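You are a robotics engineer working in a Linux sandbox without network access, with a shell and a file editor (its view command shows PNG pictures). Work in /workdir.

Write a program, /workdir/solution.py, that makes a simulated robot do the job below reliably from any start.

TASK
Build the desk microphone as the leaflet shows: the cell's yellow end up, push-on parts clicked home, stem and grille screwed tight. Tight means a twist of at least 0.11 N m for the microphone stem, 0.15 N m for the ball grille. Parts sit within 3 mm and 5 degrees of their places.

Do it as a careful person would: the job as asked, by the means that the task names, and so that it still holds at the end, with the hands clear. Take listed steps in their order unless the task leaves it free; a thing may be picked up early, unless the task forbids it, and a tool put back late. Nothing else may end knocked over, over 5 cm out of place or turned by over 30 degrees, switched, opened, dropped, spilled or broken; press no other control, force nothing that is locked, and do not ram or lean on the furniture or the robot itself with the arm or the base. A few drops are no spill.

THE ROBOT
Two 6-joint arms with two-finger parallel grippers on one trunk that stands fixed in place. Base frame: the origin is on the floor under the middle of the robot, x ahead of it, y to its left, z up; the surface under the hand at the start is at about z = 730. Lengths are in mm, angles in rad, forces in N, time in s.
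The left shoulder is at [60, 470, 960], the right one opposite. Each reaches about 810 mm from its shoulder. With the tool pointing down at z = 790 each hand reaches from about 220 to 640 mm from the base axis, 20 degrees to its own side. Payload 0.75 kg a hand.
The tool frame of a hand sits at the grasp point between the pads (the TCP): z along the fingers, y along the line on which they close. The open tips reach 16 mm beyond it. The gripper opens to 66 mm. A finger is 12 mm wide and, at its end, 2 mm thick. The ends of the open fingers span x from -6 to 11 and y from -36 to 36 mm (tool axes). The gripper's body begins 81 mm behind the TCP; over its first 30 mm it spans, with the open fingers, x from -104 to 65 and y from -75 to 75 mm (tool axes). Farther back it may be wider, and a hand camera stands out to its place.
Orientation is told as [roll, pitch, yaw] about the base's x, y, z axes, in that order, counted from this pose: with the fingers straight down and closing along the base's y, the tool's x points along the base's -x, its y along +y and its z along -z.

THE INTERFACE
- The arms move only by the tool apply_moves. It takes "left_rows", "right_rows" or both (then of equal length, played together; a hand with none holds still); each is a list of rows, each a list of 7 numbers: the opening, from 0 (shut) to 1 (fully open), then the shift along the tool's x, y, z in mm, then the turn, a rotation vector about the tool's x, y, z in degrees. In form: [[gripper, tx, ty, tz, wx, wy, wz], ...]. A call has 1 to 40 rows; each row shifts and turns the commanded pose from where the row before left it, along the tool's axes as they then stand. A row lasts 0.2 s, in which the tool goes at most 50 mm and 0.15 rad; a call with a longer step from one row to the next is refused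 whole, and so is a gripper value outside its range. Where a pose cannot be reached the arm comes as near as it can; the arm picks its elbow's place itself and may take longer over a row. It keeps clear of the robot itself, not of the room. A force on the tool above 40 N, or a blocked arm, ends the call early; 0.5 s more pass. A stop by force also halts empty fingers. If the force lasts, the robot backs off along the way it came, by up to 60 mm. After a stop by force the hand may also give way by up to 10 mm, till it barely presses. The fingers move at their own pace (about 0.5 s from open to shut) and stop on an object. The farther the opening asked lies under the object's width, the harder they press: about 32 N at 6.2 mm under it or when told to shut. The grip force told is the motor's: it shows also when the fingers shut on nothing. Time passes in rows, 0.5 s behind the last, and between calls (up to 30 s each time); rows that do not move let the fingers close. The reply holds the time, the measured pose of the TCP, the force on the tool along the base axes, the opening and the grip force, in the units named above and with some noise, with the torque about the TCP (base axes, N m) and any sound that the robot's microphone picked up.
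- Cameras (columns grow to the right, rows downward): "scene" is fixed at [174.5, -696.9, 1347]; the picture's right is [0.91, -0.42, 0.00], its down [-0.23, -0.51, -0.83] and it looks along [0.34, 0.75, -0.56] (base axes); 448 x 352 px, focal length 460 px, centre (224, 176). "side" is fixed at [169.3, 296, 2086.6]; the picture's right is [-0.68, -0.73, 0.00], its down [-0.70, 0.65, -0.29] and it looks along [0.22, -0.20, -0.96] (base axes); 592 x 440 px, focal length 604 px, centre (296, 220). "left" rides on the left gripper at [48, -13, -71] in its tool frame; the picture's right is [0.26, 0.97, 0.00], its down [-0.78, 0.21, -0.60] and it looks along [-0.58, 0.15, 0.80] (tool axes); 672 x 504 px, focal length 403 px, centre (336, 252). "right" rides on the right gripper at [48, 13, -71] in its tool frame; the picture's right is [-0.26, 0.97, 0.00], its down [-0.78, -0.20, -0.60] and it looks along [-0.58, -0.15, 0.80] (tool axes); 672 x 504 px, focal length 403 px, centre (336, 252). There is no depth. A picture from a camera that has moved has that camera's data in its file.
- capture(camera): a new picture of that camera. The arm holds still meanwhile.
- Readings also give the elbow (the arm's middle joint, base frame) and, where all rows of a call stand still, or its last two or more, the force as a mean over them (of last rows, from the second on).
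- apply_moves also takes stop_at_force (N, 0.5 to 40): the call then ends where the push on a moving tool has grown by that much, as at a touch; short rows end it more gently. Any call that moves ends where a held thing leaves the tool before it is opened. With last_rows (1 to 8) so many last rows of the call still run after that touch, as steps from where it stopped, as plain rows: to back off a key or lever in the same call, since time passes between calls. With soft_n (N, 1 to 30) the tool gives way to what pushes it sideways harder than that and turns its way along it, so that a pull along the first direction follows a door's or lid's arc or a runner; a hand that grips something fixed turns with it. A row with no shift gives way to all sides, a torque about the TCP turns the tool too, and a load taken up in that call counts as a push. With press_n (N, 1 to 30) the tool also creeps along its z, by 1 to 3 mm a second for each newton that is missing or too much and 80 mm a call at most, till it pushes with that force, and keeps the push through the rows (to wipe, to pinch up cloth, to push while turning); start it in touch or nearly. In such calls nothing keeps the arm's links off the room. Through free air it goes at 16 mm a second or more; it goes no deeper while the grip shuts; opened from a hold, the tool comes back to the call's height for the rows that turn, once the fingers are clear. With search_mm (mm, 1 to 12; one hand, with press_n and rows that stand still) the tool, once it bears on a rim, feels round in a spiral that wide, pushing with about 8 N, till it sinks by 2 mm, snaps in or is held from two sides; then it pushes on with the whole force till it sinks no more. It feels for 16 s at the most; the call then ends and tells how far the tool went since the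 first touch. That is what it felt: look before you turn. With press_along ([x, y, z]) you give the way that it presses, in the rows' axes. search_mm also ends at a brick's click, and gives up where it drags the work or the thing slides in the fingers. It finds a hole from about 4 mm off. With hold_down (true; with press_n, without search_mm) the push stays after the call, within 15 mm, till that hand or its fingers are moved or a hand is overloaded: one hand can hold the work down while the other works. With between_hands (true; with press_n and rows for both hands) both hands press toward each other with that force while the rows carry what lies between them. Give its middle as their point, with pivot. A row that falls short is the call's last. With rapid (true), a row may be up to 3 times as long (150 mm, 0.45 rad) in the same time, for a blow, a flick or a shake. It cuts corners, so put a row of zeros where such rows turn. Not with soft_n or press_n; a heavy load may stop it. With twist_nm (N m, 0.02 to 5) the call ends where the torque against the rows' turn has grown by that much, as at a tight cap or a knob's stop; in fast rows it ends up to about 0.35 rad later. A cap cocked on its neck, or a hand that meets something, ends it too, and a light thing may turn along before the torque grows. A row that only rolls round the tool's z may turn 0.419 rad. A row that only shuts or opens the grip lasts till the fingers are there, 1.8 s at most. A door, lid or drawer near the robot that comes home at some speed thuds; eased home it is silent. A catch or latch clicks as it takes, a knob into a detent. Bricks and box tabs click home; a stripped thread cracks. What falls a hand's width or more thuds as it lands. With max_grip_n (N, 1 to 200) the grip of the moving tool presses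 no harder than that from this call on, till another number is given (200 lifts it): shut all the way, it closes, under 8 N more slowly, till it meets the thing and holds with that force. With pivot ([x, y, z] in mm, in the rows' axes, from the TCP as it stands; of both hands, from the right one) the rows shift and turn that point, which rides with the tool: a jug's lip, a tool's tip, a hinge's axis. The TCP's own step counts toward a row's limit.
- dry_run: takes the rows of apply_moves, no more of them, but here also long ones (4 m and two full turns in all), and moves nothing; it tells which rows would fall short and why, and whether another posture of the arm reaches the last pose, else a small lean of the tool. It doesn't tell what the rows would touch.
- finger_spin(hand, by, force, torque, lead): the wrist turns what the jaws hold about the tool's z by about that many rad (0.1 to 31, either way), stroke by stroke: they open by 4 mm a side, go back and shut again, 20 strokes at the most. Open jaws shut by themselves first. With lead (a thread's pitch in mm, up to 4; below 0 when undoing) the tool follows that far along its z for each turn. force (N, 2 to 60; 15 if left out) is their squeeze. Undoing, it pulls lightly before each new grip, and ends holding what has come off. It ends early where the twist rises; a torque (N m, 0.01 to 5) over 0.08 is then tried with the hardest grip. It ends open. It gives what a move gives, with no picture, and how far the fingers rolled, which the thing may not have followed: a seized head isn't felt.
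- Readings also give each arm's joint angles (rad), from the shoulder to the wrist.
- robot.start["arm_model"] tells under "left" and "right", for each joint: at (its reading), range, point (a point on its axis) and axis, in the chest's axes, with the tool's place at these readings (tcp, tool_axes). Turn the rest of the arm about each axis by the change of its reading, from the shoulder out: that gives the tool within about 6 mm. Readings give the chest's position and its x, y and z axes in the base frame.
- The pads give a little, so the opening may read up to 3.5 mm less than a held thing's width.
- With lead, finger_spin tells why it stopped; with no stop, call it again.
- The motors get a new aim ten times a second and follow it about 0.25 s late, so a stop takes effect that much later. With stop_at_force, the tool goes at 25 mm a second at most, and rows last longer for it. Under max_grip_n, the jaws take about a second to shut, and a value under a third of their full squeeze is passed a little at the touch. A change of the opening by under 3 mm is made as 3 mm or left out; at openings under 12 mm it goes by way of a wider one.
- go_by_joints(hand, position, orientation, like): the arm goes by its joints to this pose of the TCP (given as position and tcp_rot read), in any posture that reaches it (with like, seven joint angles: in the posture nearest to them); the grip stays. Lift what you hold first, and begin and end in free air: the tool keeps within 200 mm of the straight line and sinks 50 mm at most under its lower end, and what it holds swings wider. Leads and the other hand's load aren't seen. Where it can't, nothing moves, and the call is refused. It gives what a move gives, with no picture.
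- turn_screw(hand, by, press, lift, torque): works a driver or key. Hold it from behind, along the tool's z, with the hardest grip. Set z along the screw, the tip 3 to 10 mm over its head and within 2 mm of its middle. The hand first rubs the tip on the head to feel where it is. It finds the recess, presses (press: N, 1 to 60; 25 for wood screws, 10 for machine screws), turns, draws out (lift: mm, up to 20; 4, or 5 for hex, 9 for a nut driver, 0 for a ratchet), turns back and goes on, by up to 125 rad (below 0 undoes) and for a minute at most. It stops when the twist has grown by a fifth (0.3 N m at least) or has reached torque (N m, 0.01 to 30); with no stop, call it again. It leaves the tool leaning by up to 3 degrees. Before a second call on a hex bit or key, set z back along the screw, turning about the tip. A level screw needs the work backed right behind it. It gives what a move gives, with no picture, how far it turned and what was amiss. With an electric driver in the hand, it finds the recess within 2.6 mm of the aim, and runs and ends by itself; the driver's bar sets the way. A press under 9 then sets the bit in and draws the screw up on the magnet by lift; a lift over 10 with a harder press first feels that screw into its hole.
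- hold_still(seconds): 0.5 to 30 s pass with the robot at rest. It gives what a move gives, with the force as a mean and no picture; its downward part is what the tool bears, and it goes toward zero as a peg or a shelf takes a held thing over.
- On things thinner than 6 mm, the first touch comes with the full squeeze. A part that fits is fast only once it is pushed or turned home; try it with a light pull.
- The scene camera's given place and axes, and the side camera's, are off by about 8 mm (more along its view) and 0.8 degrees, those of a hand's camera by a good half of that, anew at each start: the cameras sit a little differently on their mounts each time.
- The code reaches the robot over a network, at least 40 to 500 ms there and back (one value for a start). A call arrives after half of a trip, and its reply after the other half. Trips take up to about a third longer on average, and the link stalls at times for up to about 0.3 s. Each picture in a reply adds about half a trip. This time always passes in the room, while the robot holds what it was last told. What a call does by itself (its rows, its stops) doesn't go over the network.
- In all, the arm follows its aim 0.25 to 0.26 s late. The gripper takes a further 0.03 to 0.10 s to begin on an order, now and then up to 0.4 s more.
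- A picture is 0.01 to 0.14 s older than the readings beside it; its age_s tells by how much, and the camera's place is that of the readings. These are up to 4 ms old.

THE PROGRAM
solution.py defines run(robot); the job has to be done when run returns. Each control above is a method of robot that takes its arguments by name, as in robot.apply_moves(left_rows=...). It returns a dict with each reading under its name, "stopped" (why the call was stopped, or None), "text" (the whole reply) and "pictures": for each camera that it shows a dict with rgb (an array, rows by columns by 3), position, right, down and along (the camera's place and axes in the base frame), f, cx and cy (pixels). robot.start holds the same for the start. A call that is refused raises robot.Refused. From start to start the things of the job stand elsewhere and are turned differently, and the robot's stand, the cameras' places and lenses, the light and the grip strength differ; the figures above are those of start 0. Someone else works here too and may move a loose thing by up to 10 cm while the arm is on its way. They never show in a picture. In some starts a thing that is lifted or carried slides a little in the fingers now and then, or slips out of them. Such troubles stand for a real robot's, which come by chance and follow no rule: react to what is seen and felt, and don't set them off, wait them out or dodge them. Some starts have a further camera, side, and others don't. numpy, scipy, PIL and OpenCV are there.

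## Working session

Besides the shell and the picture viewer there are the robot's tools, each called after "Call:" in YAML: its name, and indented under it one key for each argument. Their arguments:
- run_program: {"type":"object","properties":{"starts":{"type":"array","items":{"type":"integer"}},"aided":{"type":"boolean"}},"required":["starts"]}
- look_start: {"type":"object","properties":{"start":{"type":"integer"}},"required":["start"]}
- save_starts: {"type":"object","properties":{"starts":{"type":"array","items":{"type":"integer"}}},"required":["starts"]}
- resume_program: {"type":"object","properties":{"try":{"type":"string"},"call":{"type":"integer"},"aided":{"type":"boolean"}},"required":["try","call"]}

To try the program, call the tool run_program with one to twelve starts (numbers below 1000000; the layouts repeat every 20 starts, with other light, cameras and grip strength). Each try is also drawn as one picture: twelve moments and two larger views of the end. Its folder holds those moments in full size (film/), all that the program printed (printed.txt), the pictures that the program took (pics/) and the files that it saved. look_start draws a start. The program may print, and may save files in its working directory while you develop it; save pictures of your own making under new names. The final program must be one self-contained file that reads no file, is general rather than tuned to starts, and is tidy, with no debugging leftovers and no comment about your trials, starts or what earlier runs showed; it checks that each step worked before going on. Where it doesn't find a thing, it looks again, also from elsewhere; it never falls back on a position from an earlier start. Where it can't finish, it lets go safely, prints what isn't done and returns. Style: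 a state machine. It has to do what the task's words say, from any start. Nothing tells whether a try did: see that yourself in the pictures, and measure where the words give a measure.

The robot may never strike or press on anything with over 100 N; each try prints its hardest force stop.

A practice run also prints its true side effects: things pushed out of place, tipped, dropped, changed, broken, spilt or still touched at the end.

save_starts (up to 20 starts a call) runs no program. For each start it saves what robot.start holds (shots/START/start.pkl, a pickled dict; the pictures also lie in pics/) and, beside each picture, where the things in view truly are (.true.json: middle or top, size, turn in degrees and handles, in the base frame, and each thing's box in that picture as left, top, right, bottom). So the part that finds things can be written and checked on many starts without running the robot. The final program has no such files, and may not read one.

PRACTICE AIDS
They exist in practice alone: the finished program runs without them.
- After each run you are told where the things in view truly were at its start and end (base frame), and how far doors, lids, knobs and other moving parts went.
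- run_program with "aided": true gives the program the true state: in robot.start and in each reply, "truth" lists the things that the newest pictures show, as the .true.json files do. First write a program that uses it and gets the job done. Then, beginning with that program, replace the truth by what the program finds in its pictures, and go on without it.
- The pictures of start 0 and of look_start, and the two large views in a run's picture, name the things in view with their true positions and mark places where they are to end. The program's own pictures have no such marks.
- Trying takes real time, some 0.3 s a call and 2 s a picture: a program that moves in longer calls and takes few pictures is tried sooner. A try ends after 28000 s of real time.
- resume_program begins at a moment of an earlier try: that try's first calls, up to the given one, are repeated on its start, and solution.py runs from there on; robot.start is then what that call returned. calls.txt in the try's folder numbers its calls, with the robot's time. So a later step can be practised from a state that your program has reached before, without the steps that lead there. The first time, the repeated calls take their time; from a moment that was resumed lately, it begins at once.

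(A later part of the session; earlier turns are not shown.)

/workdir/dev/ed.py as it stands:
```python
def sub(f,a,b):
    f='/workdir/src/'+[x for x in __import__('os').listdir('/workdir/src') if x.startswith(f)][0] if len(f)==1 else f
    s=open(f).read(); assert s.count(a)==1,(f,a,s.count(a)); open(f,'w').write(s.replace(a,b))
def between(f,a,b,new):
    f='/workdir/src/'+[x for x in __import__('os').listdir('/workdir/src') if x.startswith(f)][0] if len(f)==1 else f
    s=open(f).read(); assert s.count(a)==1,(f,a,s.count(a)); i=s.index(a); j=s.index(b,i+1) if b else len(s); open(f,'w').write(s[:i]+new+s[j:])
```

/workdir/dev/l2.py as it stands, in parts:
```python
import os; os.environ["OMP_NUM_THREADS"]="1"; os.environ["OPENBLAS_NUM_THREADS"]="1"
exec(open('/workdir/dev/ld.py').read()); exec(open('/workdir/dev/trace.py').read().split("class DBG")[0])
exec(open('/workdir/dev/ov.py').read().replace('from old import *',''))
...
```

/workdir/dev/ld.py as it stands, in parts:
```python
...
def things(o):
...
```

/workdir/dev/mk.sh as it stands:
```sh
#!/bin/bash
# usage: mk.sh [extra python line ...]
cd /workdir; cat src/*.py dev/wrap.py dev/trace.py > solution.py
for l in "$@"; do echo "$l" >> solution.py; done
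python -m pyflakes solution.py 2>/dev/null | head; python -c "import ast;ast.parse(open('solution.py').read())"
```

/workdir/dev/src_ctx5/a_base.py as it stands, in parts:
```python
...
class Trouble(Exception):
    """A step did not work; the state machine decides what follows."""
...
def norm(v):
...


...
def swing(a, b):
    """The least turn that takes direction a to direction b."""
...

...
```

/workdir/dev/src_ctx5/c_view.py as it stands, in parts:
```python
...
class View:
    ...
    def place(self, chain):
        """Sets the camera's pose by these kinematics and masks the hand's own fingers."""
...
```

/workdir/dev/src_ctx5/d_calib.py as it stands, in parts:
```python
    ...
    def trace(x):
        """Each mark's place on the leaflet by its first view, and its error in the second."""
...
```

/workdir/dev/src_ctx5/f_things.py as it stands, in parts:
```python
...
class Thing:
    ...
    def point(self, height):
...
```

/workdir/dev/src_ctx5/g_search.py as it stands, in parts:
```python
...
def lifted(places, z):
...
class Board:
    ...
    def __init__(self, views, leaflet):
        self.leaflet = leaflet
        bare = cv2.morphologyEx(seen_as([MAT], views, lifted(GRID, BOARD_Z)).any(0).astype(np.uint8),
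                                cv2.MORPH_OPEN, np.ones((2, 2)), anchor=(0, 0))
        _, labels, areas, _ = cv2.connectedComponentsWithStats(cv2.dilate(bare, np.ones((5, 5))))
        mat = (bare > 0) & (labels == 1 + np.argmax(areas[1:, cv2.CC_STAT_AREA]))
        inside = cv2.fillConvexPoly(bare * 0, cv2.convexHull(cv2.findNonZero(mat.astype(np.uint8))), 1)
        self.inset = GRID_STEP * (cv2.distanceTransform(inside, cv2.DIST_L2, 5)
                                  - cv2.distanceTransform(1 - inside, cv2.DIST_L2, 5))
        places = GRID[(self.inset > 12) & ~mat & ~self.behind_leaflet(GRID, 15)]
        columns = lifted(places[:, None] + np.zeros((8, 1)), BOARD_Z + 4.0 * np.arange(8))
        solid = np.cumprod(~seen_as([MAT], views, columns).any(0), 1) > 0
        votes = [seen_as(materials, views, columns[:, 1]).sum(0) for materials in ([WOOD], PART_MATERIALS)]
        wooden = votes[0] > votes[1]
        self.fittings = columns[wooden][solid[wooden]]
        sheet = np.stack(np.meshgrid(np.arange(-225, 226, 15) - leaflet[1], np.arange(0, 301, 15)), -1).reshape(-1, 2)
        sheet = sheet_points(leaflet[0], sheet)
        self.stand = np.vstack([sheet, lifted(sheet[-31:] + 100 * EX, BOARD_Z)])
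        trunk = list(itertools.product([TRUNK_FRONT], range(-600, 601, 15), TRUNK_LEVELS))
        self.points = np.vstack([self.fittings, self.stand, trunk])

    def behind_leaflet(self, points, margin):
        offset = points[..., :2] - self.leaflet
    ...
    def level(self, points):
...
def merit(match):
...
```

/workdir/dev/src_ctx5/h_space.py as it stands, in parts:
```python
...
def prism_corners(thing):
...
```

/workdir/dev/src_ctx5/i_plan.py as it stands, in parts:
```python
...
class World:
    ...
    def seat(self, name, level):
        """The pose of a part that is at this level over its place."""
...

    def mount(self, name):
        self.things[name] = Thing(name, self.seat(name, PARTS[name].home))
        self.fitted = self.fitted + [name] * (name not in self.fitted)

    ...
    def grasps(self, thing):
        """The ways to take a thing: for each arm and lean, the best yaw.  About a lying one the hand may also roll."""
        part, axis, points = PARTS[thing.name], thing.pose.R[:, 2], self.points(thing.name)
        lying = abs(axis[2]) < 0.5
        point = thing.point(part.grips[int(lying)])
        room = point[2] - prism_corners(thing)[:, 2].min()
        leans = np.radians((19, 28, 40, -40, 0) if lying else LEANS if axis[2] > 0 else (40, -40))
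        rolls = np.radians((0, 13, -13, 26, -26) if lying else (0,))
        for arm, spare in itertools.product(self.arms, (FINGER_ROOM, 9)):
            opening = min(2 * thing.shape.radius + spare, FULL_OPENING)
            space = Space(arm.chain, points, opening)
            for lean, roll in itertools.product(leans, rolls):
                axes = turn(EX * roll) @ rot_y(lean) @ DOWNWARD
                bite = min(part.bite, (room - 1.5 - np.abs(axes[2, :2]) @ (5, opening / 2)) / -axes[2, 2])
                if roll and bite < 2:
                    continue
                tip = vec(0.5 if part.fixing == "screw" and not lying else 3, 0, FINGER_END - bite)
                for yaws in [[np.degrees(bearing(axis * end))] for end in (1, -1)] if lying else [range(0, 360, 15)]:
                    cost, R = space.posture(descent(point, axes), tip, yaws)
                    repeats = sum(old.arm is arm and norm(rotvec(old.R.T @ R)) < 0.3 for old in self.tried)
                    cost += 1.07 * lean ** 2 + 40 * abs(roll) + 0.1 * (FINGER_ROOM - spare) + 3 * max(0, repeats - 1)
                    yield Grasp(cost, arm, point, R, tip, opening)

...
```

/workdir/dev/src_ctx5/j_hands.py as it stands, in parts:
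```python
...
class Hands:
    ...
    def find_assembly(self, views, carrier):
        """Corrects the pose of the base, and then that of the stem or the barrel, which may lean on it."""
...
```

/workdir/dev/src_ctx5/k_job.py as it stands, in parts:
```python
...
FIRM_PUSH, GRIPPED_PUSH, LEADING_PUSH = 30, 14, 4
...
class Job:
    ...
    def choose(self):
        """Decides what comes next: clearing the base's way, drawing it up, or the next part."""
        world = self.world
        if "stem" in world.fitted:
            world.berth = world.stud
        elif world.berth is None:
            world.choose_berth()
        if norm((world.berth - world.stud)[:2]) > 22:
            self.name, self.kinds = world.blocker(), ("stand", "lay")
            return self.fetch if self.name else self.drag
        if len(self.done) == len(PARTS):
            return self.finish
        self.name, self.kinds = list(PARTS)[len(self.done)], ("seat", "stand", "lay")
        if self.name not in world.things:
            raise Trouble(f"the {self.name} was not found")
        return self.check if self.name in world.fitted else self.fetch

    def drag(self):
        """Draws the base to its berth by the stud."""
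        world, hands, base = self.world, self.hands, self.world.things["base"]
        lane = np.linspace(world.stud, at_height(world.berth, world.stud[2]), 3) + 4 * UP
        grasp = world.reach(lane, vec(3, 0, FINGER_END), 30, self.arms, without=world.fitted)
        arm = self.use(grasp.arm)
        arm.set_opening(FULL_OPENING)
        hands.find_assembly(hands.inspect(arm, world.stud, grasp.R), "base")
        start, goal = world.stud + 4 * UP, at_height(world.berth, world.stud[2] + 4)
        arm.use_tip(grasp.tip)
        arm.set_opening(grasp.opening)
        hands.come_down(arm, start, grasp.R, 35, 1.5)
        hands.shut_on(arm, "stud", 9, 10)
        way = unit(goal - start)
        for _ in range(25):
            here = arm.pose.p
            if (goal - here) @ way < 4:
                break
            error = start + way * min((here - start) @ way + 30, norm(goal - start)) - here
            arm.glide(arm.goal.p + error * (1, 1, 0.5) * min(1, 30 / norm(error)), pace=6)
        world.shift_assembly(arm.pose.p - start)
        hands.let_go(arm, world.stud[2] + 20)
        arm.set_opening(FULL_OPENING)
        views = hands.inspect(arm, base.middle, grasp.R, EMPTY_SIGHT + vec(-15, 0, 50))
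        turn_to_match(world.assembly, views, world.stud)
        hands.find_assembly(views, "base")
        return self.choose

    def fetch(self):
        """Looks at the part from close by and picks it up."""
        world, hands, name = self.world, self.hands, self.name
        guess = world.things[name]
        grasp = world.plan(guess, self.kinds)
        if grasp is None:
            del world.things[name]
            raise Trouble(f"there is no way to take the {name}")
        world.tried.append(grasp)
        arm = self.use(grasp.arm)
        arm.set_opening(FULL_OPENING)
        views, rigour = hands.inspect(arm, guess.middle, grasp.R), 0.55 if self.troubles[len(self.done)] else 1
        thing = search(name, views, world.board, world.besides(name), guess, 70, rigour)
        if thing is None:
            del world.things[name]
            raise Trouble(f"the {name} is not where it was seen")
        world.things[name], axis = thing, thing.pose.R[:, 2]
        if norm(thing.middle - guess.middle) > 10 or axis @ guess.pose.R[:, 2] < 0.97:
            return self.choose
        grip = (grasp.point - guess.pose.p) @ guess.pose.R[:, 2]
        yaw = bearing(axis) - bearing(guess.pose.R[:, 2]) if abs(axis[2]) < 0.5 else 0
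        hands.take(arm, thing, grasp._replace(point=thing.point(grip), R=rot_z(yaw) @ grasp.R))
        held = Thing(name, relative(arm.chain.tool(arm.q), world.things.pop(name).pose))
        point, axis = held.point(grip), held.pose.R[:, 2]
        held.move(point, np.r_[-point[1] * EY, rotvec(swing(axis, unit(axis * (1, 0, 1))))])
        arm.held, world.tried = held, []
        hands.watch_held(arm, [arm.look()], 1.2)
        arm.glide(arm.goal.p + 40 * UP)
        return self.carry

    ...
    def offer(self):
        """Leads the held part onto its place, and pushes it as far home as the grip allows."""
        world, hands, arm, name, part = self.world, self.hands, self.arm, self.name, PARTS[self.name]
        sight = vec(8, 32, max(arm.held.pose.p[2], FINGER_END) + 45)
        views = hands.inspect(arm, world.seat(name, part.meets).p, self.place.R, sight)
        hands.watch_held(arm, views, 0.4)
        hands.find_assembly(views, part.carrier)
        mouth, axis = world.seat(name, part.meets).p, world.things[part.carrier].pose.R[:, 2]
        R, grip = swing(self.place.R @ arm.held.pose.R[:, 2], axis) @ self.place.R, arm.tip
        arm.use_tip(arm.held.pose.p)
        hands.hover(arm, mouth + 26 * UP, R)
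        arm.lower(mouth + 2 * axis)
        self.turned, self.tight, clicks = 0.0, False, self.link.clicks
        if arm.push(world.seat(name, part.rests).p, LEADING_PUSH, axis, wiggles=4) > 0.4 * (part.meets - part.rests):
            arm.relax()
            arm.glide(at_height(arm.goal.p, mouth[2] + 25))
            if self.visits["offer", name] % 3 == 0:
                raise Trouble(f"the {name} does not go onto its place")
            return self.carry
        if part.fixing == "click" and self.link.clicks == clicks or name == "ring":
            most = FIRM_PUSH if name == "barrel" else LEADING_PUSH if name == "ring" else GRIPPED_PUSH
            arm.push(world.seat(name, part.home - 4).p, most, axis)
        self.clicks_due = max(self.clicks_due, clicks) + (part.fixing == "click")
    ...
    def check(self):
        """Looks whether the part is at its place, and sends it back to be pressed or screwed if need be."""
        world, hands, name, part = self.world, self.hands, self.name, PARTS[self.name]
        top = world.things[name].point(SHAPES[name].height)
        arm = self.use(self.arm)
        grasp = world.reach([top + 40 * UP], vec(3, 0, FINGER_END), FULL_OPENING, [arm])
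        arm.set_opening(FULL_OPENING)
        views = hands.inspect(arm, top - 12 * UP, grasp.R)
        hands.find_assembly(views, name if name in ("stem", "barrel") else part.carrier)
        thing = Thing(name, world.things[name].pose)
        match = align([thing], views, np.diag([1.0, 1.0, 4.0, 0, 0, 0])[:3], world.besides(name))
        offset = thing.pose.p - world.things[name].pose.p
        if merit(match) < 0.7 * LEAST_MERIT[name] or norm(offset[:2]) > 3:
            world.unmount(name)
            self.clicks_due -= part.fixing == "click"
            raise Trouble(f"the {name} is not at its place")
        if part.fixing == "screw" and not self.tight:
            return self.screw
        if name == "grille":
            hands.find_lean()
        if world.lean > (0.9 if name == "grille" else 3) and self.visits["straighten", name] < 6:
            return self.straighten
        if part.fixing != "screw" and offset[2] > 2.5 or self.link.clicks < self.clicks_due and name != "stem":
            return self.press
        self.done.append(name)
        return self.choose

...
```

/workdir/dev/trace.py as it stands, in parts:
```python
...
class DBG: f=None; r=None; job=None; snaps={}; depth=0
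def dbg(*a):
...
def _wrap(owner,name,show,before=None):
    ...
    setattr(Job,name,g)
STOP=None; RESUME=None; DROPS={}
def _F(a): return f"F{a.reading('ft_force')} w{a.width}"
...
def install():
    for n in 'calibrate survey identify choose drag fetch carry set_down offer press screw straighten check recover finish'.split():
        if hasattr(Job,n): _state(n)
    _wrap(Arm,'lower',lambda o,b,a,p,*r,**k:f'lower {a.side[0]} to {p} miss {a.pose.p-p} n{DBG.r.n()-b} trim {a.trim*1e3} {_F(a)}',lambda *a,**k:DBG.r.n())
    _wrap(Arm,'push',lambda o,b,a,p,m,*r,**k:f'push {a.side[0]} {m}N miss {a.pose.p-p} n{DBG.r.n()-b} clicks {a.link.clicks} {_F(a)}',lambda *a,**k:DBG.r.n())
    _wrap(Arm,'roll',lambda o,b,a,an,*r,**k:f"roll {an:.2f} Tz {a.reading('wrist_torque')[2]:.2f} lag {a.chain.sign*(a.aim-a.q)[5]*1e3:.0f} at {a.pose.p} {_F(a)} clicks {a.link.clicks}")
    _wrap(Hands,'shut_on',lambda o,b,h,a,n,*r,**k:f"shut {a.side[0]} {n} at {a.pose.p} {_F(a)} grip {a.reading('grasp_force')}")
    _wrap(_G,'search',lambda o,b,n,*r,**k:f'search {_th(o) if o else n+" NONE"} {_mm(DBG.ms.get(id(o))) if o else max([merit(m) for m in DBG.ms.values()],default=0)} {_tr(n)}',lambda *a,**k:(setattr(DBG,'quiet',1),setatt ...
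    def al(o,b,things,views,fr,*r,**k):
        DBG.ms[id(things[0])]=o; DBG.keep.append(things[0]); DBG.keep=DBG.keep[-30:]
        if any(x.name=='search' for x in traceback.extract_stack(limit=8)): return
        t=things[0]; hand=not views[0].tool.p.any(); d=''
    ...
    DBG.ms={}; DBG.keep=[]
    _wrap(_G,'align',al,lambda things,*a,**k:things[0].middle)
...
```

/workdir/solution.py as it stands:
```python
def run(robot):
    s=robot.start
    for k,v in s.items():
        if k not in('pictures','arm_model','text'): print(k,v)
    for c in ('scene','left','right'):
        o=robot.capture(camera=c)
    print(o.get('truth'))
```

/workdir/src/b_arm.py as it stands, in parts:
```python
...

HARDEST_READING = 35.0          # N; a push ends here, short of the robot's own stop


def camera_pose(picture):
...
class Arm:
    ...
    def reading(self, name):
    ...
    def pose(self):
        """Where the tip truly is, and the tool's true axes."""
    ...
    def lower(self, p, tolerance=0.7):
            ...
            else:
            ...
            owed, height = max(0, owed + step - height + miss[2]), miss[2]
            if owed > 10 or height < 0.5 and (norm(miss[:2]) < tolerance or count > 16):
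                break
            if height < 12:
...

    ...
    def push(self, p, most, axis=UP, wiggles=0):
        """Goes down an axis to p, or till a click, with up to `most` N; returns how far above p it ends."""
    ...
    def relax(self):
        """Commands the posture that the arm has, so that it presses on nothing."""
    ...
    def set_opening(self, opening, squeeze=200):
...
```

```bash
cd /workdir; python - <<'E'
exec(open('/workdir/dev/ed.py').read())
sub('b','''HARDEST_READING = 35.0          # N; a push ends here, short of the robot's own stop
''','''HARDEST_READING = 35.0          # N; a push ends here, short of the robot's own stop
SURE_TOUCH = 20.0               # N; more than the joints' friction shows
''')
sub('b','''            if owed > 10 or height < 0.5 and (norm(miss[:2]) < tolerance or count > 16):
''','''            blocked = owed > 10 or self.reading("ft_force")[2] > SURE_TOUCH
            if blocked or height < 0.5 and (norm(miss[:2]) < tolerance or count > 16):
''')
sub('g','''        self.points = np.vstack([self.fittings, self.stand, trunk])
''','''        self.points = np.vstack([self.fittings, self.stand, trunk])
        self.rim = lifted(GRID[(self.inset > GRID_STEP) & (self.inset < 7 * GRID_STEP)], BOARD_Z)
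''')
sub('i','''        room = point[2] - prism_corners(thing)[:, 2].min()
''','''        room = point[2] - prism_corners(thing)[:, 2].min()
        if self.board.level(point) < BOARD_Z:
            points = np.vstack([points, self.board.rim])
''')
sub('i','''    def mount(self, name):
''','''    def lies_apart(self, name):
        """Whether the part is known to be somewhere else than at its place."""
        return name in self.things and norm((self.things[name].middle - self.seat(name, 0).p)[:2]) > 8

    def mount(self, name):
''')
between('k','''        self.name, self.kinds = list(PARTS)[len(self.done)]''','''    def drag(self)''','''        name = self.name = list(PARTS)[len(self.done)]
        self.kinds = ("seat", "stand", "lay")
        may_be_in = self.visits["check", name] < 2 * self.visits["offer", name] and not world.lies_apart(name)
        if may_be_in and name not in world.fitted:
            world.mount(name)
            self.clicks_due += PARTS[name].fixing == "click"
        if name not in world.things:
            raise Trouble(f"the {name} was not found")
        return self.check if name in world.fitted else self.fetch

''')
sub('k','''        arm.held, world.tried = held, []
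''','''        arm.held, world.tried, self.turned, self.tight = held, [], 0.0, False
''')
sub('k','''        self.turned, self.tight, clicks = 0.0, False, self.link.clicks
        if arm.push(world.seat(name, part.rests).p, LEADING_PUSH, axis, wiggles=4) > 0.4 * (part.meets - part.rests):
''','''        height = arm.push(world.seat(name, part.rests).p, LEADING_PUSH, axis, wiggles=4)
        if height > 0.4 * (part.meets - part.rests) and self.link.clicks == clicks:
''')
sub('k','''        R, grip = swing(self.place.R @ arm.held.pose.R[:, 2], axis) @ self.place.R, arm.tip
''','''        R, grip, clicks = swing(self.place.R @ arm.held.pose.R[:, 2], axis) @ self.place.R, arm.tip, self.link.clicks
''')
sub('k','''merit(match) < 0.7 * LEAST_MERIT[name]''','''merit(match) < 0.85 * LEAST_MERIT[name]''')
E
awk 'length>120' src/*.py; python /tmp/unused.py; grep -n "def choose" -A22 src/k_job.py
```

```text
unused def run
unused local prominence tally
104:    def choose(self):
105-        """Decides what comes next: clearing the base's way, drawing it up, or the next part."""
106-        world = self.world
107-        if "stem" in world.fitted:
108-            world.berth = world.stud
109-        elif world.berth is None:
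110-            world.choose_berth()
111-        if norm((world.berth - world.stud)[:2]) > 22:
112-            self.name, self.kinds = world.blocker(), ("stand", "lay")
113-            return self.fetch if self.name else self.drag
114-        if len(self.done) == len(PARTS):
115-            return self.finish
116-        name = self.name = list(PARTS)[len(self.done)]
117-        self.kinds = ("seat", "stand", "lay")
118-        may_be_in = self.visits["check", name] < 2 * self.visits["offer", name] and not world.lies_apart(name)
119-        if may_be_in and name not in world.fitted:
120-            world.mount(name)
121-            self.clicks_due += PARTS[name].fixing == "click"
122-        if name not in world.things:
123-            raise Trouble(f"the {name} was not found")
124-        return self.check if name in world.fitted else self.fetch
125-
126-    def drag(self):
```

```bash
cd /workdir; python - <<'E'
exec(open('/workdir/dev/ed.py').read())
between('k','''        may_be_in = self.visits''','''            world.mount(name)
            self.clicks_due +=''','''        if self.visits["offer", name] and name not in world.fitted and not world.lies_apart(name):      # it may be in
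''')
sub('k','''        hands.find_assembly(views, name if name in ("stem", "barrel") else part.carrier)
''','''        if name in ("stem", "barrel"):
            with contextlib.suppress(Trouble):      # if it is gone, the match below shows that too
                hands.find_assembly(views, name)
        else:
            hands.find_assembly(views, part.carrier)
''')
s=open('/workdir/dev/trace.py').read()
s=s.replace("STOP=None; RESUME=None; DROPS={}","STOP=None; RESUME=None; DROPS={}; LOSE=set()")
s=s.replace("""    _wrap(Arm,'roll',""","""    push=Arm.push
    def push2(a,*r,**k):
        o=push(a,*r,**k)
        if DBG.job.name in LOSE and k.get('wiggles'):
            LOSE.discard(DBG.job.name); dbg('LOSE',DBG.job.name); a.relax(); a.set_opening(a.width+7); a.held=None; raise Trouble('lost on purpose')
        return o
    Arm.push=push2
    _wrap(Arm,'roll',""")
open('/workdir/dev/trace.py','w').write(s)
E
awk 'length>120' src/*.py; dev/mk.sh; cat dev/sum.sh
```

```text
#!/bin/bash
# usage: sum.sh RUNNUMBER : compact state list per start
for d in /workdir/runs/$1_start*; do echo "--- $(basename $d)"; python - "$d" <<'PY'
import sys,re
L=open(sys.argv[1]+'/dbg.txt').read().split('\n'); out=[]; last=None; ends={}
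for l in L:
    m=re.match(r'\s*(\d+) == (\w+) ?(\w*) t=(\d+)',l)
    if m:
        c,st,n,t=m.groups()
        if st in('choose','carry','identify','calibrate'): continue
        if n!=last and st not in ('finish',): out.append(f'| {n}@{c}:'); last=n
        out.append(dict(fetch='F',set_down='D',offer='O',check='C',press='P',screw='S',straighten='ST',recover='R',survey='SV',drag='drag').get(st,st+f' t={t} n={c}'))
    elif '!!' in l: out.append('['+l.split()[0]+' '+l.split('TROUBLE')[1].split('@')[0].strip()+']')
    elif 'heard' in l and 'thud' in l: out.append('{thud '+l.split()[0]+'}')
    elif 'Traceback' in l: out.append('CRASH')
    elif ' END ' in l:
        m=re.search(r'END (\w+) true \[([^\]]*)\] tilt (\d+)',l)
        if m: ends[m[1]]=([float(x) for x in m[2].split()],m[3])
print(' '.join(out))
if 'stem' in ends:
    s=ends['stem'][0]; Z=dict(cap=773,knob=774,stem=800,barrel=868,cell=893,ring=889,capsule=918,grille=922)
    print('   END',' '.join(f"{n}:z{ends[n][0][2]-Z[n]:+.0f}"+(f",xy{ends[n][0][0]-s[0]:+.0f}{ends[n][0][1]-s[1]:+.0f}" if n in('barrel','grille') else '')+(f",t{ends[n][1]}" if ends[n][1]!='0' else '') for n in Z if n in ends))
PY
done
```

Call:
run_program:
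  starts: [117,119,63]
  aided: true

```text
start 117: the program ran to its end; ended at 1342 s after 1027 calls; force stops 0; side effects: none; picture: runs/056_start117/film.png
truly, at the start (base frame, mm): microphone cell middle [335.0, 12.0, 765.0], turned 163.0 degrees; channel colour ring middle [501.0, -388.0, 745.0], turned -66.0 degrees; gain wheel knob middle [526.0, 166.0, 748.0], turned -60.0 degrees; talk button cap middle [317.0, -81.0, 748.0], turned 135.0 degrees; microphone stem middle [447.0, 238.0, 750.0], turned 39.0 degrees; microphone barrel middle [413.0, 169.0, 756.0], turned -43.0 degrees; ball grille middle [375.0, -224.0, 768.0], turned -100.0 degrees; microphone capsule middle [299.0, -39.0, 753.0], turned -105.0 degrees; microphone base middle [423.0, -100.0, 758.0], turned -90.0 degrees; microphone work board middle [478.0, -100.0, 750.0], turned -90.0 degrees; microphone leaflet middle [642.0, -100.0, 873.0], turned -90.0 degrees
truly, at the end (base frame, mm): microphone cell middle [293.0, 49.0, 893.0], turned -169.0 degrees; channel colour ring middle [293.0, 50.0, 889.0], turned 86.0 degrees; gain wheel knob middle [268.0, 1.0, 774.0], turned -89.0 degrees; talk button cap middle [324.0, 4.0, 773.0], turned -164.0 degrees; microphone stem middle [294.0, 49.0, 800.0], turned 19.0 degrees; microphone barrel middle [294.0, 49.0, 868.0], turned -51.0 degrees; ball grille middle [294.0, 49.0, 922.0], turned 5.0 degrees; microphone capsule middle [294.0, 49.0, 918.0], turned -143.0 degrees
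The microphone is built.

start 119: the program ran to its end; ended at 1147 s after 934 calls; force stops 0; side effects: none; picture: runs/056_start119/film.png
truly, at the start (base frame, mm): microphone cell middle [351.0, 60.0, 765.0], turned 163.0 degrees; channel colour ring middle [422.0, -234.0, 745.0], turned 149.0 degrees; gain wheel knob middle [375.0, 342.0, 741.0], turned 2.0 degrees; talk button cap middle [450.0, 184.0, 748.0], turned -153.0 degrees; microphone stem middle [508.0, 216.0, 750.0], turned 91.0 degrees; microphone barrel middle [430.0, 262.0, 756.0], turned 39.0 degrees; ball grille middle [505.0, -243.0, 768.0], turned -85.0 degrees; microphone capsule middle [405.0, -404.0, 753.0], turned 150.0 degrees; microphone base middle [423.0, -50.0, 758.0], turned -90.0 degrees; microphone work board middle [478.0, -50.0, 750.0], turned -90.0 degrees; microphone leaflet middle [642.0, -50.0, 873.0], turned -90.0 degrees
truly, at the end (base frame, mm): microphone cell middle [307.0, 37.0, 893.0], turned 156.0 degrees; channel colour ring middle [307.0, 38.0, 889.0], turned 83.0 degrees; gain wheel knob middle [253.0, 37.0, 774.0], turned -122.0 degrees; talk button cap middle [282.0, -11.0, 773.0], turned -65.0 degrees; microphone stem middle [307.0, 37.0, 800.0], turned 23.0 degrees; microphone barrel middle [307.0, 37.0, 868.0], turned 94.0 degrees; ball grille middle [307.0, 37.0, 922.0], turned -6.0 degrees; microphone capsule middle [307.0, 37.0, 918.0], turned -36.0 degrees
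The microphone is built.

start 63: the program ran to its end; ended at 1899 s after 1273 calls; force stops 0; side effects: none; picture: runs/056_start63/film.png
truly, at the start (base frame, mm): microphone cell middle [360.0, -150.0, 765.0], turned 176.0 degrees; channel colour ring middle [468.0, -262.0, 745.0], turned 94.0 degrees; gain wheel knob middle [487.0, 57.0, 748.0], turned -53.0 degrees; talk button cap middle [364.0, -74.0, 748.0], turned 66.0 degrees; microphone stem middle [353.0, 307.0, 750.0], turned -121.0 degrees; microphone barrel middle [442.0, 128.0, 756.0], turned 8.0 degrees; ball grille middle [556.0, -270.0, 768.0], turned 96.0 degrees; microphone capsule middle [510.0, -390.0, 753.0], turned -26.0 degrees; microphone base middle [473.0, -50.0, 758.0], turned -90.0 degrees; microphone work board middle [528.0, -50.0, 750.0], turned -90.0 degrees
truly, at the end (base frame, mm): microphone cell middle [360.0, 52.0, 893.0], turned -62.0 degrees; channel colour ring middle [359.0, 51.0, 890.0], turned 1.0 degrees; gain wheel knob middle [310.0, 71.0, 774.0], turned -159.0 degrees; talk button cap middle [319.0, 16.0, 773.0], turned 116.0 degrees; microphone stem middle [360.0, 51.0, 800.0], turned 10.0 degrees; microphone barrel middle [359.0, 52.0, 868.0], turned 155.0 degrees; ball grille middle [359.0, 52.0, 922.0], turned -98.0 degrees
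The microphone is built.
```

```bash
cd /workdir; dev/sum.sh 056
```

```text
--- 056_start117
| cap@60: F D | cell@101: F D | capsule@135: F [155 the right hand has not got hold of the capsule] R SV | @184: drag | cap@217: F O C | knob@261: F O C P C | stem@342: F D F O S C | barrel@467: F D F F D F O C | cell@592: F O C | ring@645: F O C | capsule@701: F O C P C | grille@781: F O S C ST C ST C finish t=1334 n=1024
   END cap:z+0 knob:z+0 stem:z+0 barrel:z+0,xy+0+0 cell:z+0 ring:z+0 capsule:z+0 grille:z+0,xy+0+0
--- 056_start119
| cell@60: F D | @96: drag | cap@129: F [147 the left hand has not got hold of the cap] R SV F O C | knob@221: F D F O C | stem@312: F D F O S C | barrel@442: F D F O C | cell@533: F O C | ring@584: F O C | capsule@635: F O C P C | grille@722: F O S C ST C finish t=1140 n=931
   END cap:z+0 knob:z+0 stem:z+0 barrel:z+0,xy+0+0,t1 cell:z+0,t1 ring:z+0,t1 capsule:z+0,t1 grille:z+0,xy+0+0,t1
--- 056_start63
| cap@60: F D | knob@97: F D | @135: drag | cap@165: F O C | knob@206: F O C | stem@263: F F D F O S C | barrel@396: F F D F D [461 the left arm was stopped: stopped in row 27 (left hand): the held thing left the tool; the commanded pose is now the measured one] R SV F D F O C | cell@582: F O C | ring@635: F O C | capsule@689: F O C P C ST C | grille@805: F O [824 the right arm was stopped: stopped in row 5 (right hand): the held thing left the tool; the commanded pose is now the measured one] R SV F F F F F F [896 the grille does not sit in the hand as it should] R D F O O [992 the grille does not go onto its place] R D F O [1034 the right arm was stopped: stopped in row 11 (right hand): the held thing left the tool; the commanded pose is now the measured one] R SV F D F O S C finish t=1891 n=1270
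   END cap:z+0 knob:z+0 stem:z+0 barrel:z+0,xy-1+1,t1 cell:z+0,t1 ring:z+1,t1 capsule:z+0,t1 grille:z+0,xy-1+1,t1
```

```bash
cd /workdir; awk '$1>=805 && $1<1110' runs/056_start63/dbg.txt | grep -v "search [^g]\|align x. base\|== \(choose\|identify\|survey\|recover\)" | cut -c1-190
```

```text
 805   align x4 barrel [354.7  48.2 866.8] ax [ 0.01  -0.005  1.   ] moved [ 0.3 -0.5 -0.4] e0.60 c0.80 n490 m0.45 true [360.  50. 868.] tilt 1 yaw 112.0 
 805   align x1 capsule [355.4  48.3 918.6] ax [ 0.01  -0.005  1.   ] moved [ 0.2  0.3 -0.1] e0.57 c0.80 n260 m0.41 true [360.  50. 918.] tilt 1 yaw -58.0 
 805 == fetch grille t=1155
 805   plan grille right cost 0.5 lean 25 open 66 q [ 0.52  0.72  1.51 -0.53  0.74  1.47] 
 810   search grille [ 549.6 -271.   769.3] ax [0. 0. 1.] e0.33 c0.92 n268 m0.27 true [ 556. -270.  768.] tilt 0 yaw 96.0 
 820   lower r to [ 549.6 -271.   773.3] miss [ 0.5 -0.2 -1.3] n8 trim [ -0.4   7.8 -21.2   3.   18.4   1.3] F[-2.2 -1.4  2.2] w66.0 
 821   shut r grille at [ 550.3 -270.2  772.1] F[1.9 0.4 1.8] w46.9 grip 32.8 
 822   align(hand) x1 grille [ 2.1 -0.1 11.8] ax [-0.459 -0.011 -0.888] moved [ 0.3 -0.1  0.6] e0.42 c0.87 n194 m0.32 true [-2.3  4.6 14.6] 
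 822   align(hand) x1 grille [ 2.1 -0.2 11.9] ax [-0.461 -0.013 -0.887] moved [ 0.2 -0.2  0.7] e0.43 c0.86 n194 m0.32 true [-2.3  4.6 14.6] 
 823 == carry grille t=1180
 823   dest seat [355.3  47.9 927.2] cost 0.0 slant -27 
 823 == offer grille t=1180
 824   apply_moves STOPPED stopped in row 5 (right hand): the held thing left the tool; the commanded pose is now the measured one 
 824   !! TROUBLE the right arm was stopped: stopped in row 5 (right hand): the held thing left the tool; the commanded pose is now the measured one @ play < send < sweep < travel < inspect 
 853   search grille [ 573.  -171.9  761.2] ax [-0.92   0.284  0.271] e0.31 c0.61 n193 m0.16 true [ 575. -168.  767.] tilt 151 yaw -171.0 (4.0s)
 853 == fetch grille t=1230
 853   plan grille right cost 1.7 lean 28 open 66 q [ 0.67  0.9   1.22 -0.53  0.79 -1.79] 
 858   search grille [ 570.8 -170.2  766.3] ax [0. 0. 1.] e0.28 c0.59 n208 m0.14 true [ 575. -168.  767.] tilt 151 yaw -171.0 
 858 == fetch grille t=1252
 858   plan grille right cost 0.5 lean 25 open 66 q [ 0.61  0.84  1.28 -0.36  0.67  0.91] 
 863   search grille [ 573.2 -174.   764. ] ax [-0.699  0.654  0.289] e0.24 c0.51 n257 m0.11 true [ 575. -168.  767.] tilt 151 yaw -171.0 
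 863 == fetch grille t=1264
 863   plan grille right cost 11.4 lean 31 open 66 q [ 0.68  0.91  1.2  -0.6   0.82 -1.23] 
 868   search grille [ 569.8 -170.7  769.2] ax [0. 0. 1.] e0.26 c0.58 n224 m0.13 true [ 575. -168.  767.] tilt 151 yaw -171.0 
 868 == fetch grille t=1275
 868   plan grille right cost 0.4 lean 25 open 66 q [ 0.61  0.83  1.29 -0.36  0.67  0.91] 
 873   search grille [ 571.4 -171.5  766.1] ax [-0.948  0.068  0.312] e0.26 c0.51 n226 m0.12 true [ 575. -168.  767.] tilt 151 yaw -171.0 
 873 == fetch grille t=1285
 873   plan grille right cost 0.9 lean 28 open 66 q [ 0.64  0.83  1.34 -0.5   0.64 -2.02] 
 878   search grille [ 569.2 -169.   771.5] ax [0. 0. 1.] e0.28 c0.55 n204 m0.13 true [ 575. -168.  767.] tilt 151 yaw -171.0 
 878 == fetch grille t=1297
 878   plan grille right cost 0.9 lean 35 open 66 q [ 0.69  0.85  1.3  -0.73  0.74  1.5 ] 
 883   search grille [ 562.5 -167.5  769.4] ax [0. 0. 1.] e0.17 c0.46 n276 m0.07 true [ 575. -168.  767.] tilt 151 yaw -171.0 
 894   lower r to [ 562.5 -167.5  773.4] miss [0.  0.2 0.5] n9 trim [ 2.6  0.1 -1.3  5.2  5.1 -0.7] F[-2.  -2.8  1. ] w66.0 
 895   shut r grille at [ 561.9 -166.4  773.7] F[-2.8 -2.1  1.9] w44.4 grip 32.6 
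 896   align(hand) x1 grille [ 3.1 -0.8 13.1] ax [-0.57   0.005 -0.821] moved [ 0.8 -0.8  0.3] e0.17 c0.35 n185 m0.05 true [-6.   3.  21.6] 
 896   align(hand) x1 grille [ 2.3  0.1 11.9] ax [-0.533  0.002 -0.846] moved [ 0.   0.1 -1. ] e0.25 c0.30 n180 m0.07 true [-6.   3.  21.6] 
 896   !! TROUBLE the grille does not sit in the hand as it should @ watch_held < fetch
 900 == carry grille t=1330
 900   dest stand [ 376.  -120.   770.4] cost 3.7 slant -35 
 900 == set_down grille t=1330
 902   align(hand) x1 grille [ 2.4  0.1 12. ] ax [-0.581  0.003 -0.814] moved [ 0.2  0.1 -0.9] e0.20 c0.39 n178 m0.07 true [ 1.4 -5.  17. ] 
 902   align(hand) x1 grille [ 0.7  0.1 18.6] ax [-0.106  0.004 -0.994] moved [-1.5  0.1  5.7] e0.36 c0.45 n156 m0.14 true [ 1.4 -5.  17. ] 
 914   lower r to [ 376.  -120.   782.5] miss [ 0.6 -0.1  0.5] n11 trim [-4.1  0.7 -1.4 -0.7  8.4 -1.1] F[-2.5 -0.4  1.8] w44.4 
 919   push r 4N miss [ 1.  -0.   7.6] n5 clicks 4 F[-3.5 -3.9 12.7] w44.4 
 922 == fetch grille t=1361
 922   plan grille right cost 0.5 lean 25 open 66 q [ 0.64  0.66  1.64  0.61  0.84 -1.8 ] 
 927   search grille [ 373.8 -121.2  761.5] ax [0. 0. 1.] e0.33 c0.66 n269 m0.19 true [ 378. -118.  768.] tilt 180 yaw -8.0 
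 936   lower r to [ 373.8 -121.2  765.5] miss [0.2 0.6 0.2] n7 trim [-5.9  2.  -2.   9.  -0.7 -9.2] F[-2.5 -1.2  1.8] w66.0 
 937   shut r grille at [ 373.5 -120.4  765.6] F[-5.4 -2.7  1.2] w47.3 grip 32.7 
 938   align(hand) x1 grille [ 2.5  0.1 12.5] ax [-0.425 -0.009 -0.905] moved [-0.5  0.1  0.4] e0.40 c0.70 n192 m0.24 true [-1.2 -6.1  7.1] 
 938   align(hand) x1 grille [ 2.4  0.1 11.8] ax [-0.368  0.011 -0.93 ] moved [-0.6  0.1 -0.3] e0.29 c0.71 n182 m0.18 true [-1.2 -6.1  7.1] 
 939 == carry grille t=1382
 939   dest seat [354.6  48.4 928.6] cost 0.1 slant -25 
 939 == offer grille t=1382
 943   align(hand) x1 grille [ 2.6  0.2 12.3] ax [-0.418 -0.012 -0.908] moved [ 0.1  0.  -0.2] e0.41 c0.59 n386 m0.23 true [-5.7 -3.9  9.3] 
 943   align(hand) x1 grille [ 1.9  0.1 11.8] ax [-0.229 -0.01  -0.973] moved [-0.6 -0.  -0.7] e0.33 c0.62 n342 m0.19 true [-5.7 -3.9  9.3] 
 943   align x4 barrel [354.2  48.2 866.5] ax [ 0.013 -0.     1.   ] moved [-0.4 -0.3 -0.7] e0.59 c0.81 n337 m0.43 true [360.  50. 868.] tilt 1 yaw 112.0 
 950   lower r to [355.1  48.1 934.5] miss [-0.4 -0.1 -0.6] n6 trim [ 2.7 -6.2  7.2  2.5 -8.   2.8] F[3.2 5.9 0.4] w47.4 
 963   push r 4N miss [-2.  -0.2 28.7] n13 clicks 4 F[-2.4 -2.2  3. ] w47.4 
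 965 == carry grille t=1428
 965   dest seat [355.   48.1 927.7] cost 0.1 slant -25 
 965 == offer grille t=1428
 969   align(hand) x1 grille [ 2.7  0.1 12. ] ax [-0.413 -0.012 -0.911] moved [ 0.1 -0.1 -0.3] e0.42 c0.58 n386 m0.22 true [-6.1 -4.1  9.9] 
 969   align(hand) x1 grille [ 2.8  0.1 11.2] ax [-0.408 -0.009 -0.913] moved [ 0.3 -0.  -1.1] e0.43 c0.58 n382 m0.23 true [-6.1 -4.1  9.9] 
 969   align x4 barrel [354.3  48.7 866.4] ax [ 0.001 -0.     1.   ] moved [-0.3  0.3 -0.8] e0.58 c0.81 n360 m0.43 true [360.  51. 868.] tilt 0 yaw 112.0 
 976   lower r to [354.4  48.7 934.4] miss [-0.1 -0.3 -1.2] n6 trim [ 2.4 -5.2 12.   0.5 -9.9 -1.2] F[3.6 5.5 1. ] w47.4 
 990   push r 4N miss [-0.8  0.1 29.1] n14 clicks 4 F[1.9 4.3 7.5] w47.4 
 992   !! TROUBLE the grille does not go onto its place @ offer
 995 == carry grille t=1476
 995   dest stand [ 328.  -120.   770.2] cost 3.7 slant -24 
 995 == set_down grille t=1476
 997   align(hand) x1 grille [ 3.2 -0.1 12.1] ax [-0.405 -0.007 -0.914] moved [ 0.5 -0.2  0.1] e0.12 c0.55 n186 m0.06 true [-8.9  3.2 12.1] 
 997   align(hand) x1 grille [-1.   0.1 13.4] ax [-0.274 -0.017 -0.962] moved [-3.7  0.   1.4] e0.30 c0.56 n163 m0.14 true [-8.9  3.2 12.1] 
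1004   lower r to [ 328.  -120.   777.6] miss [-0.4 -2.  -0.9] n6 trim [-7.8 -2.3  4.9 -3.8  2.8 -0.9] F[-0.3 -1.4  1.4] w44.4 
1012   push r 4N miss [-0.2  0.4  3.6] n8 clicks 4 F[-0.4 -1.   7.2] w44.4 
1015 == fetch grille t=1502
1015   plan grille right cost 0.5 lean 25 open 66 q [ 1.11  0.64  1.71 -0.54  0.89  2.05] 
1020   search grille [ 327.8 -119.5  760.5] ax [-0.  0.  1.] e0.32 c0.66 n272 m0.19 true [ 335. -119.  768.] tilt 180 yaw -128.0 
1030   lower r to [ 327.8 -119.5  764.5] miss [-0.4 -0.7 -0.3] n8 trim [-7.3 -1.3  6.2 -8.3 -7.7 -0.6] F[-1.1 -2.2 -0.6] w66.0 
1031   shut r grille at [ 327.3 -119.9  764.2] F[ 0.5 -0.3  0.3] w47.3 grip 33.5 
1032   align(hand) x1 grille [ 1.9 -0.  12. ] ax [-0.431  0.011 -0.902] moved [ 0.1 -0.  -0.2] e0.35 c0.57 n189 m0.17 true [-5.8  4.1  7.6] 
1032   align(hand) x1 grille [2.2 0.3 9.8] ax [-0.416  0.005 -0.909] moved [ 0.4  0.3 -2.4] e0.40 c0.53 n187 m0.18 true [-5.8  4.1  7.6] 
1033 == carry grille t=1525
1033   dest seat [354.4  48.7 926.9] cost 0.1 slant -26 
1033 == offer grille t=1525
1034   apply_moves STOPPED stopped in row 11 (right hand): the held thing left the tool; the commanded pose is now the measured one 
1034   !! TROUBLE the right arm was stopped: stopped in row 11 (right hand): the held thing left the tool; the commanded pose is now the measured one @ play < send < sweep < travel < inspect
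1063   search grille [398.5 -25.1 763.3] ax [-0.972 -0.069  0.224] e0.25 c0.89 n310 m0.20 true [405. -25. 763.] tilt 90 yaw -88.0 (4.3s)
1063 == fetch grille t=1576
1063   plan grille right cost 12.1 lean 31 open 66 q [ 1.03  0.72  1.6  -0.66  0.43 -1.52] 
1068   search grille [398.1 -27.3 764. ] ax [-0.97  -0.078  0.229] e0.21 c0.92 n291 m0.18 true [405. -25. 763.] tilt 90 yaw -88.0 
1078   lower r to [394.3 -27.6 764.9] miss [-0.4  0.3 -1.2] n8 trim [ -7.2  -0.5   4.5   3.2 -10.8 -14.5] F[ 0.5  1.  -2.2] w66.0 
1079   shut r grille at [394.5 -27.5 764.3] F[-1.  -0.6 -0.7] w44.5 grip 33.0 
1080   align(hand) x1 grille [ 6.4 -1.9 11. ] ax [-0.76   0.001 -0.65 ] moved [ 0.3 -1.9  0.3] e0.11 c0.93 n194 m0.09 true [12.4 -2.  14.5] 
1080   align(hand) x1 grille [ 8.4 -0.1  9.8] ax [-0.866 -0.007 -0.499] moved [ 2.2 -0.1 -0.8] e0.49 c0.97 n181 m0.41 true [12.4 -2.  14.5] 
1081 == carry grille t=1617
1081   dest stand [ 292.  -144.   779.5] cost 4.0 slant -60 
1081 == set_down grille t=1617
1083   align(hand) x1 grille [ 8.7 -0.1  9.3] ax [-0.868 -0.009 -0.496] moved [ 0.3 -0.  -0.6] e0.55 c0.81 n174 m0.38 true [11.2 -2.3  7.5] 
1083   align(hand) x1 grille [ 8.9 -0.1  9.1] ax [-0.87  -0.01  -0.493] moved [ 0.5 -0.  -0.7] e0.57 c0.81 n174 m0.39 true [11.2 -2.3  7.5] 
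1093   lower r to [ 292.  -144.   782.2] miss [0.4 0.5 0.2] n10 trim [-2.2 -0.2  3.7 -0.2  8.1 -3.5] F[0.5 1.1 1.3] w44.5 
1098   push r 4N miss [ 1.3 -1.5  8.7] n5 clicks 4 F[-1.7 -2.4 18.2] w44.4 
1101 == fetch grille t=1642
1101   plan grille right cost 0.5 lean 25 open 66 q [ 0.72  0.52  1.9   0.63  0.82 -2.04] 
1106   search grille [ 300.8 -147.3  769.6] ax [ 0. -0.  1.] e0.34 c0.90 n276 m0.27 true [ 305. -144.  768.] tilt 0 yaw -19.0 
```

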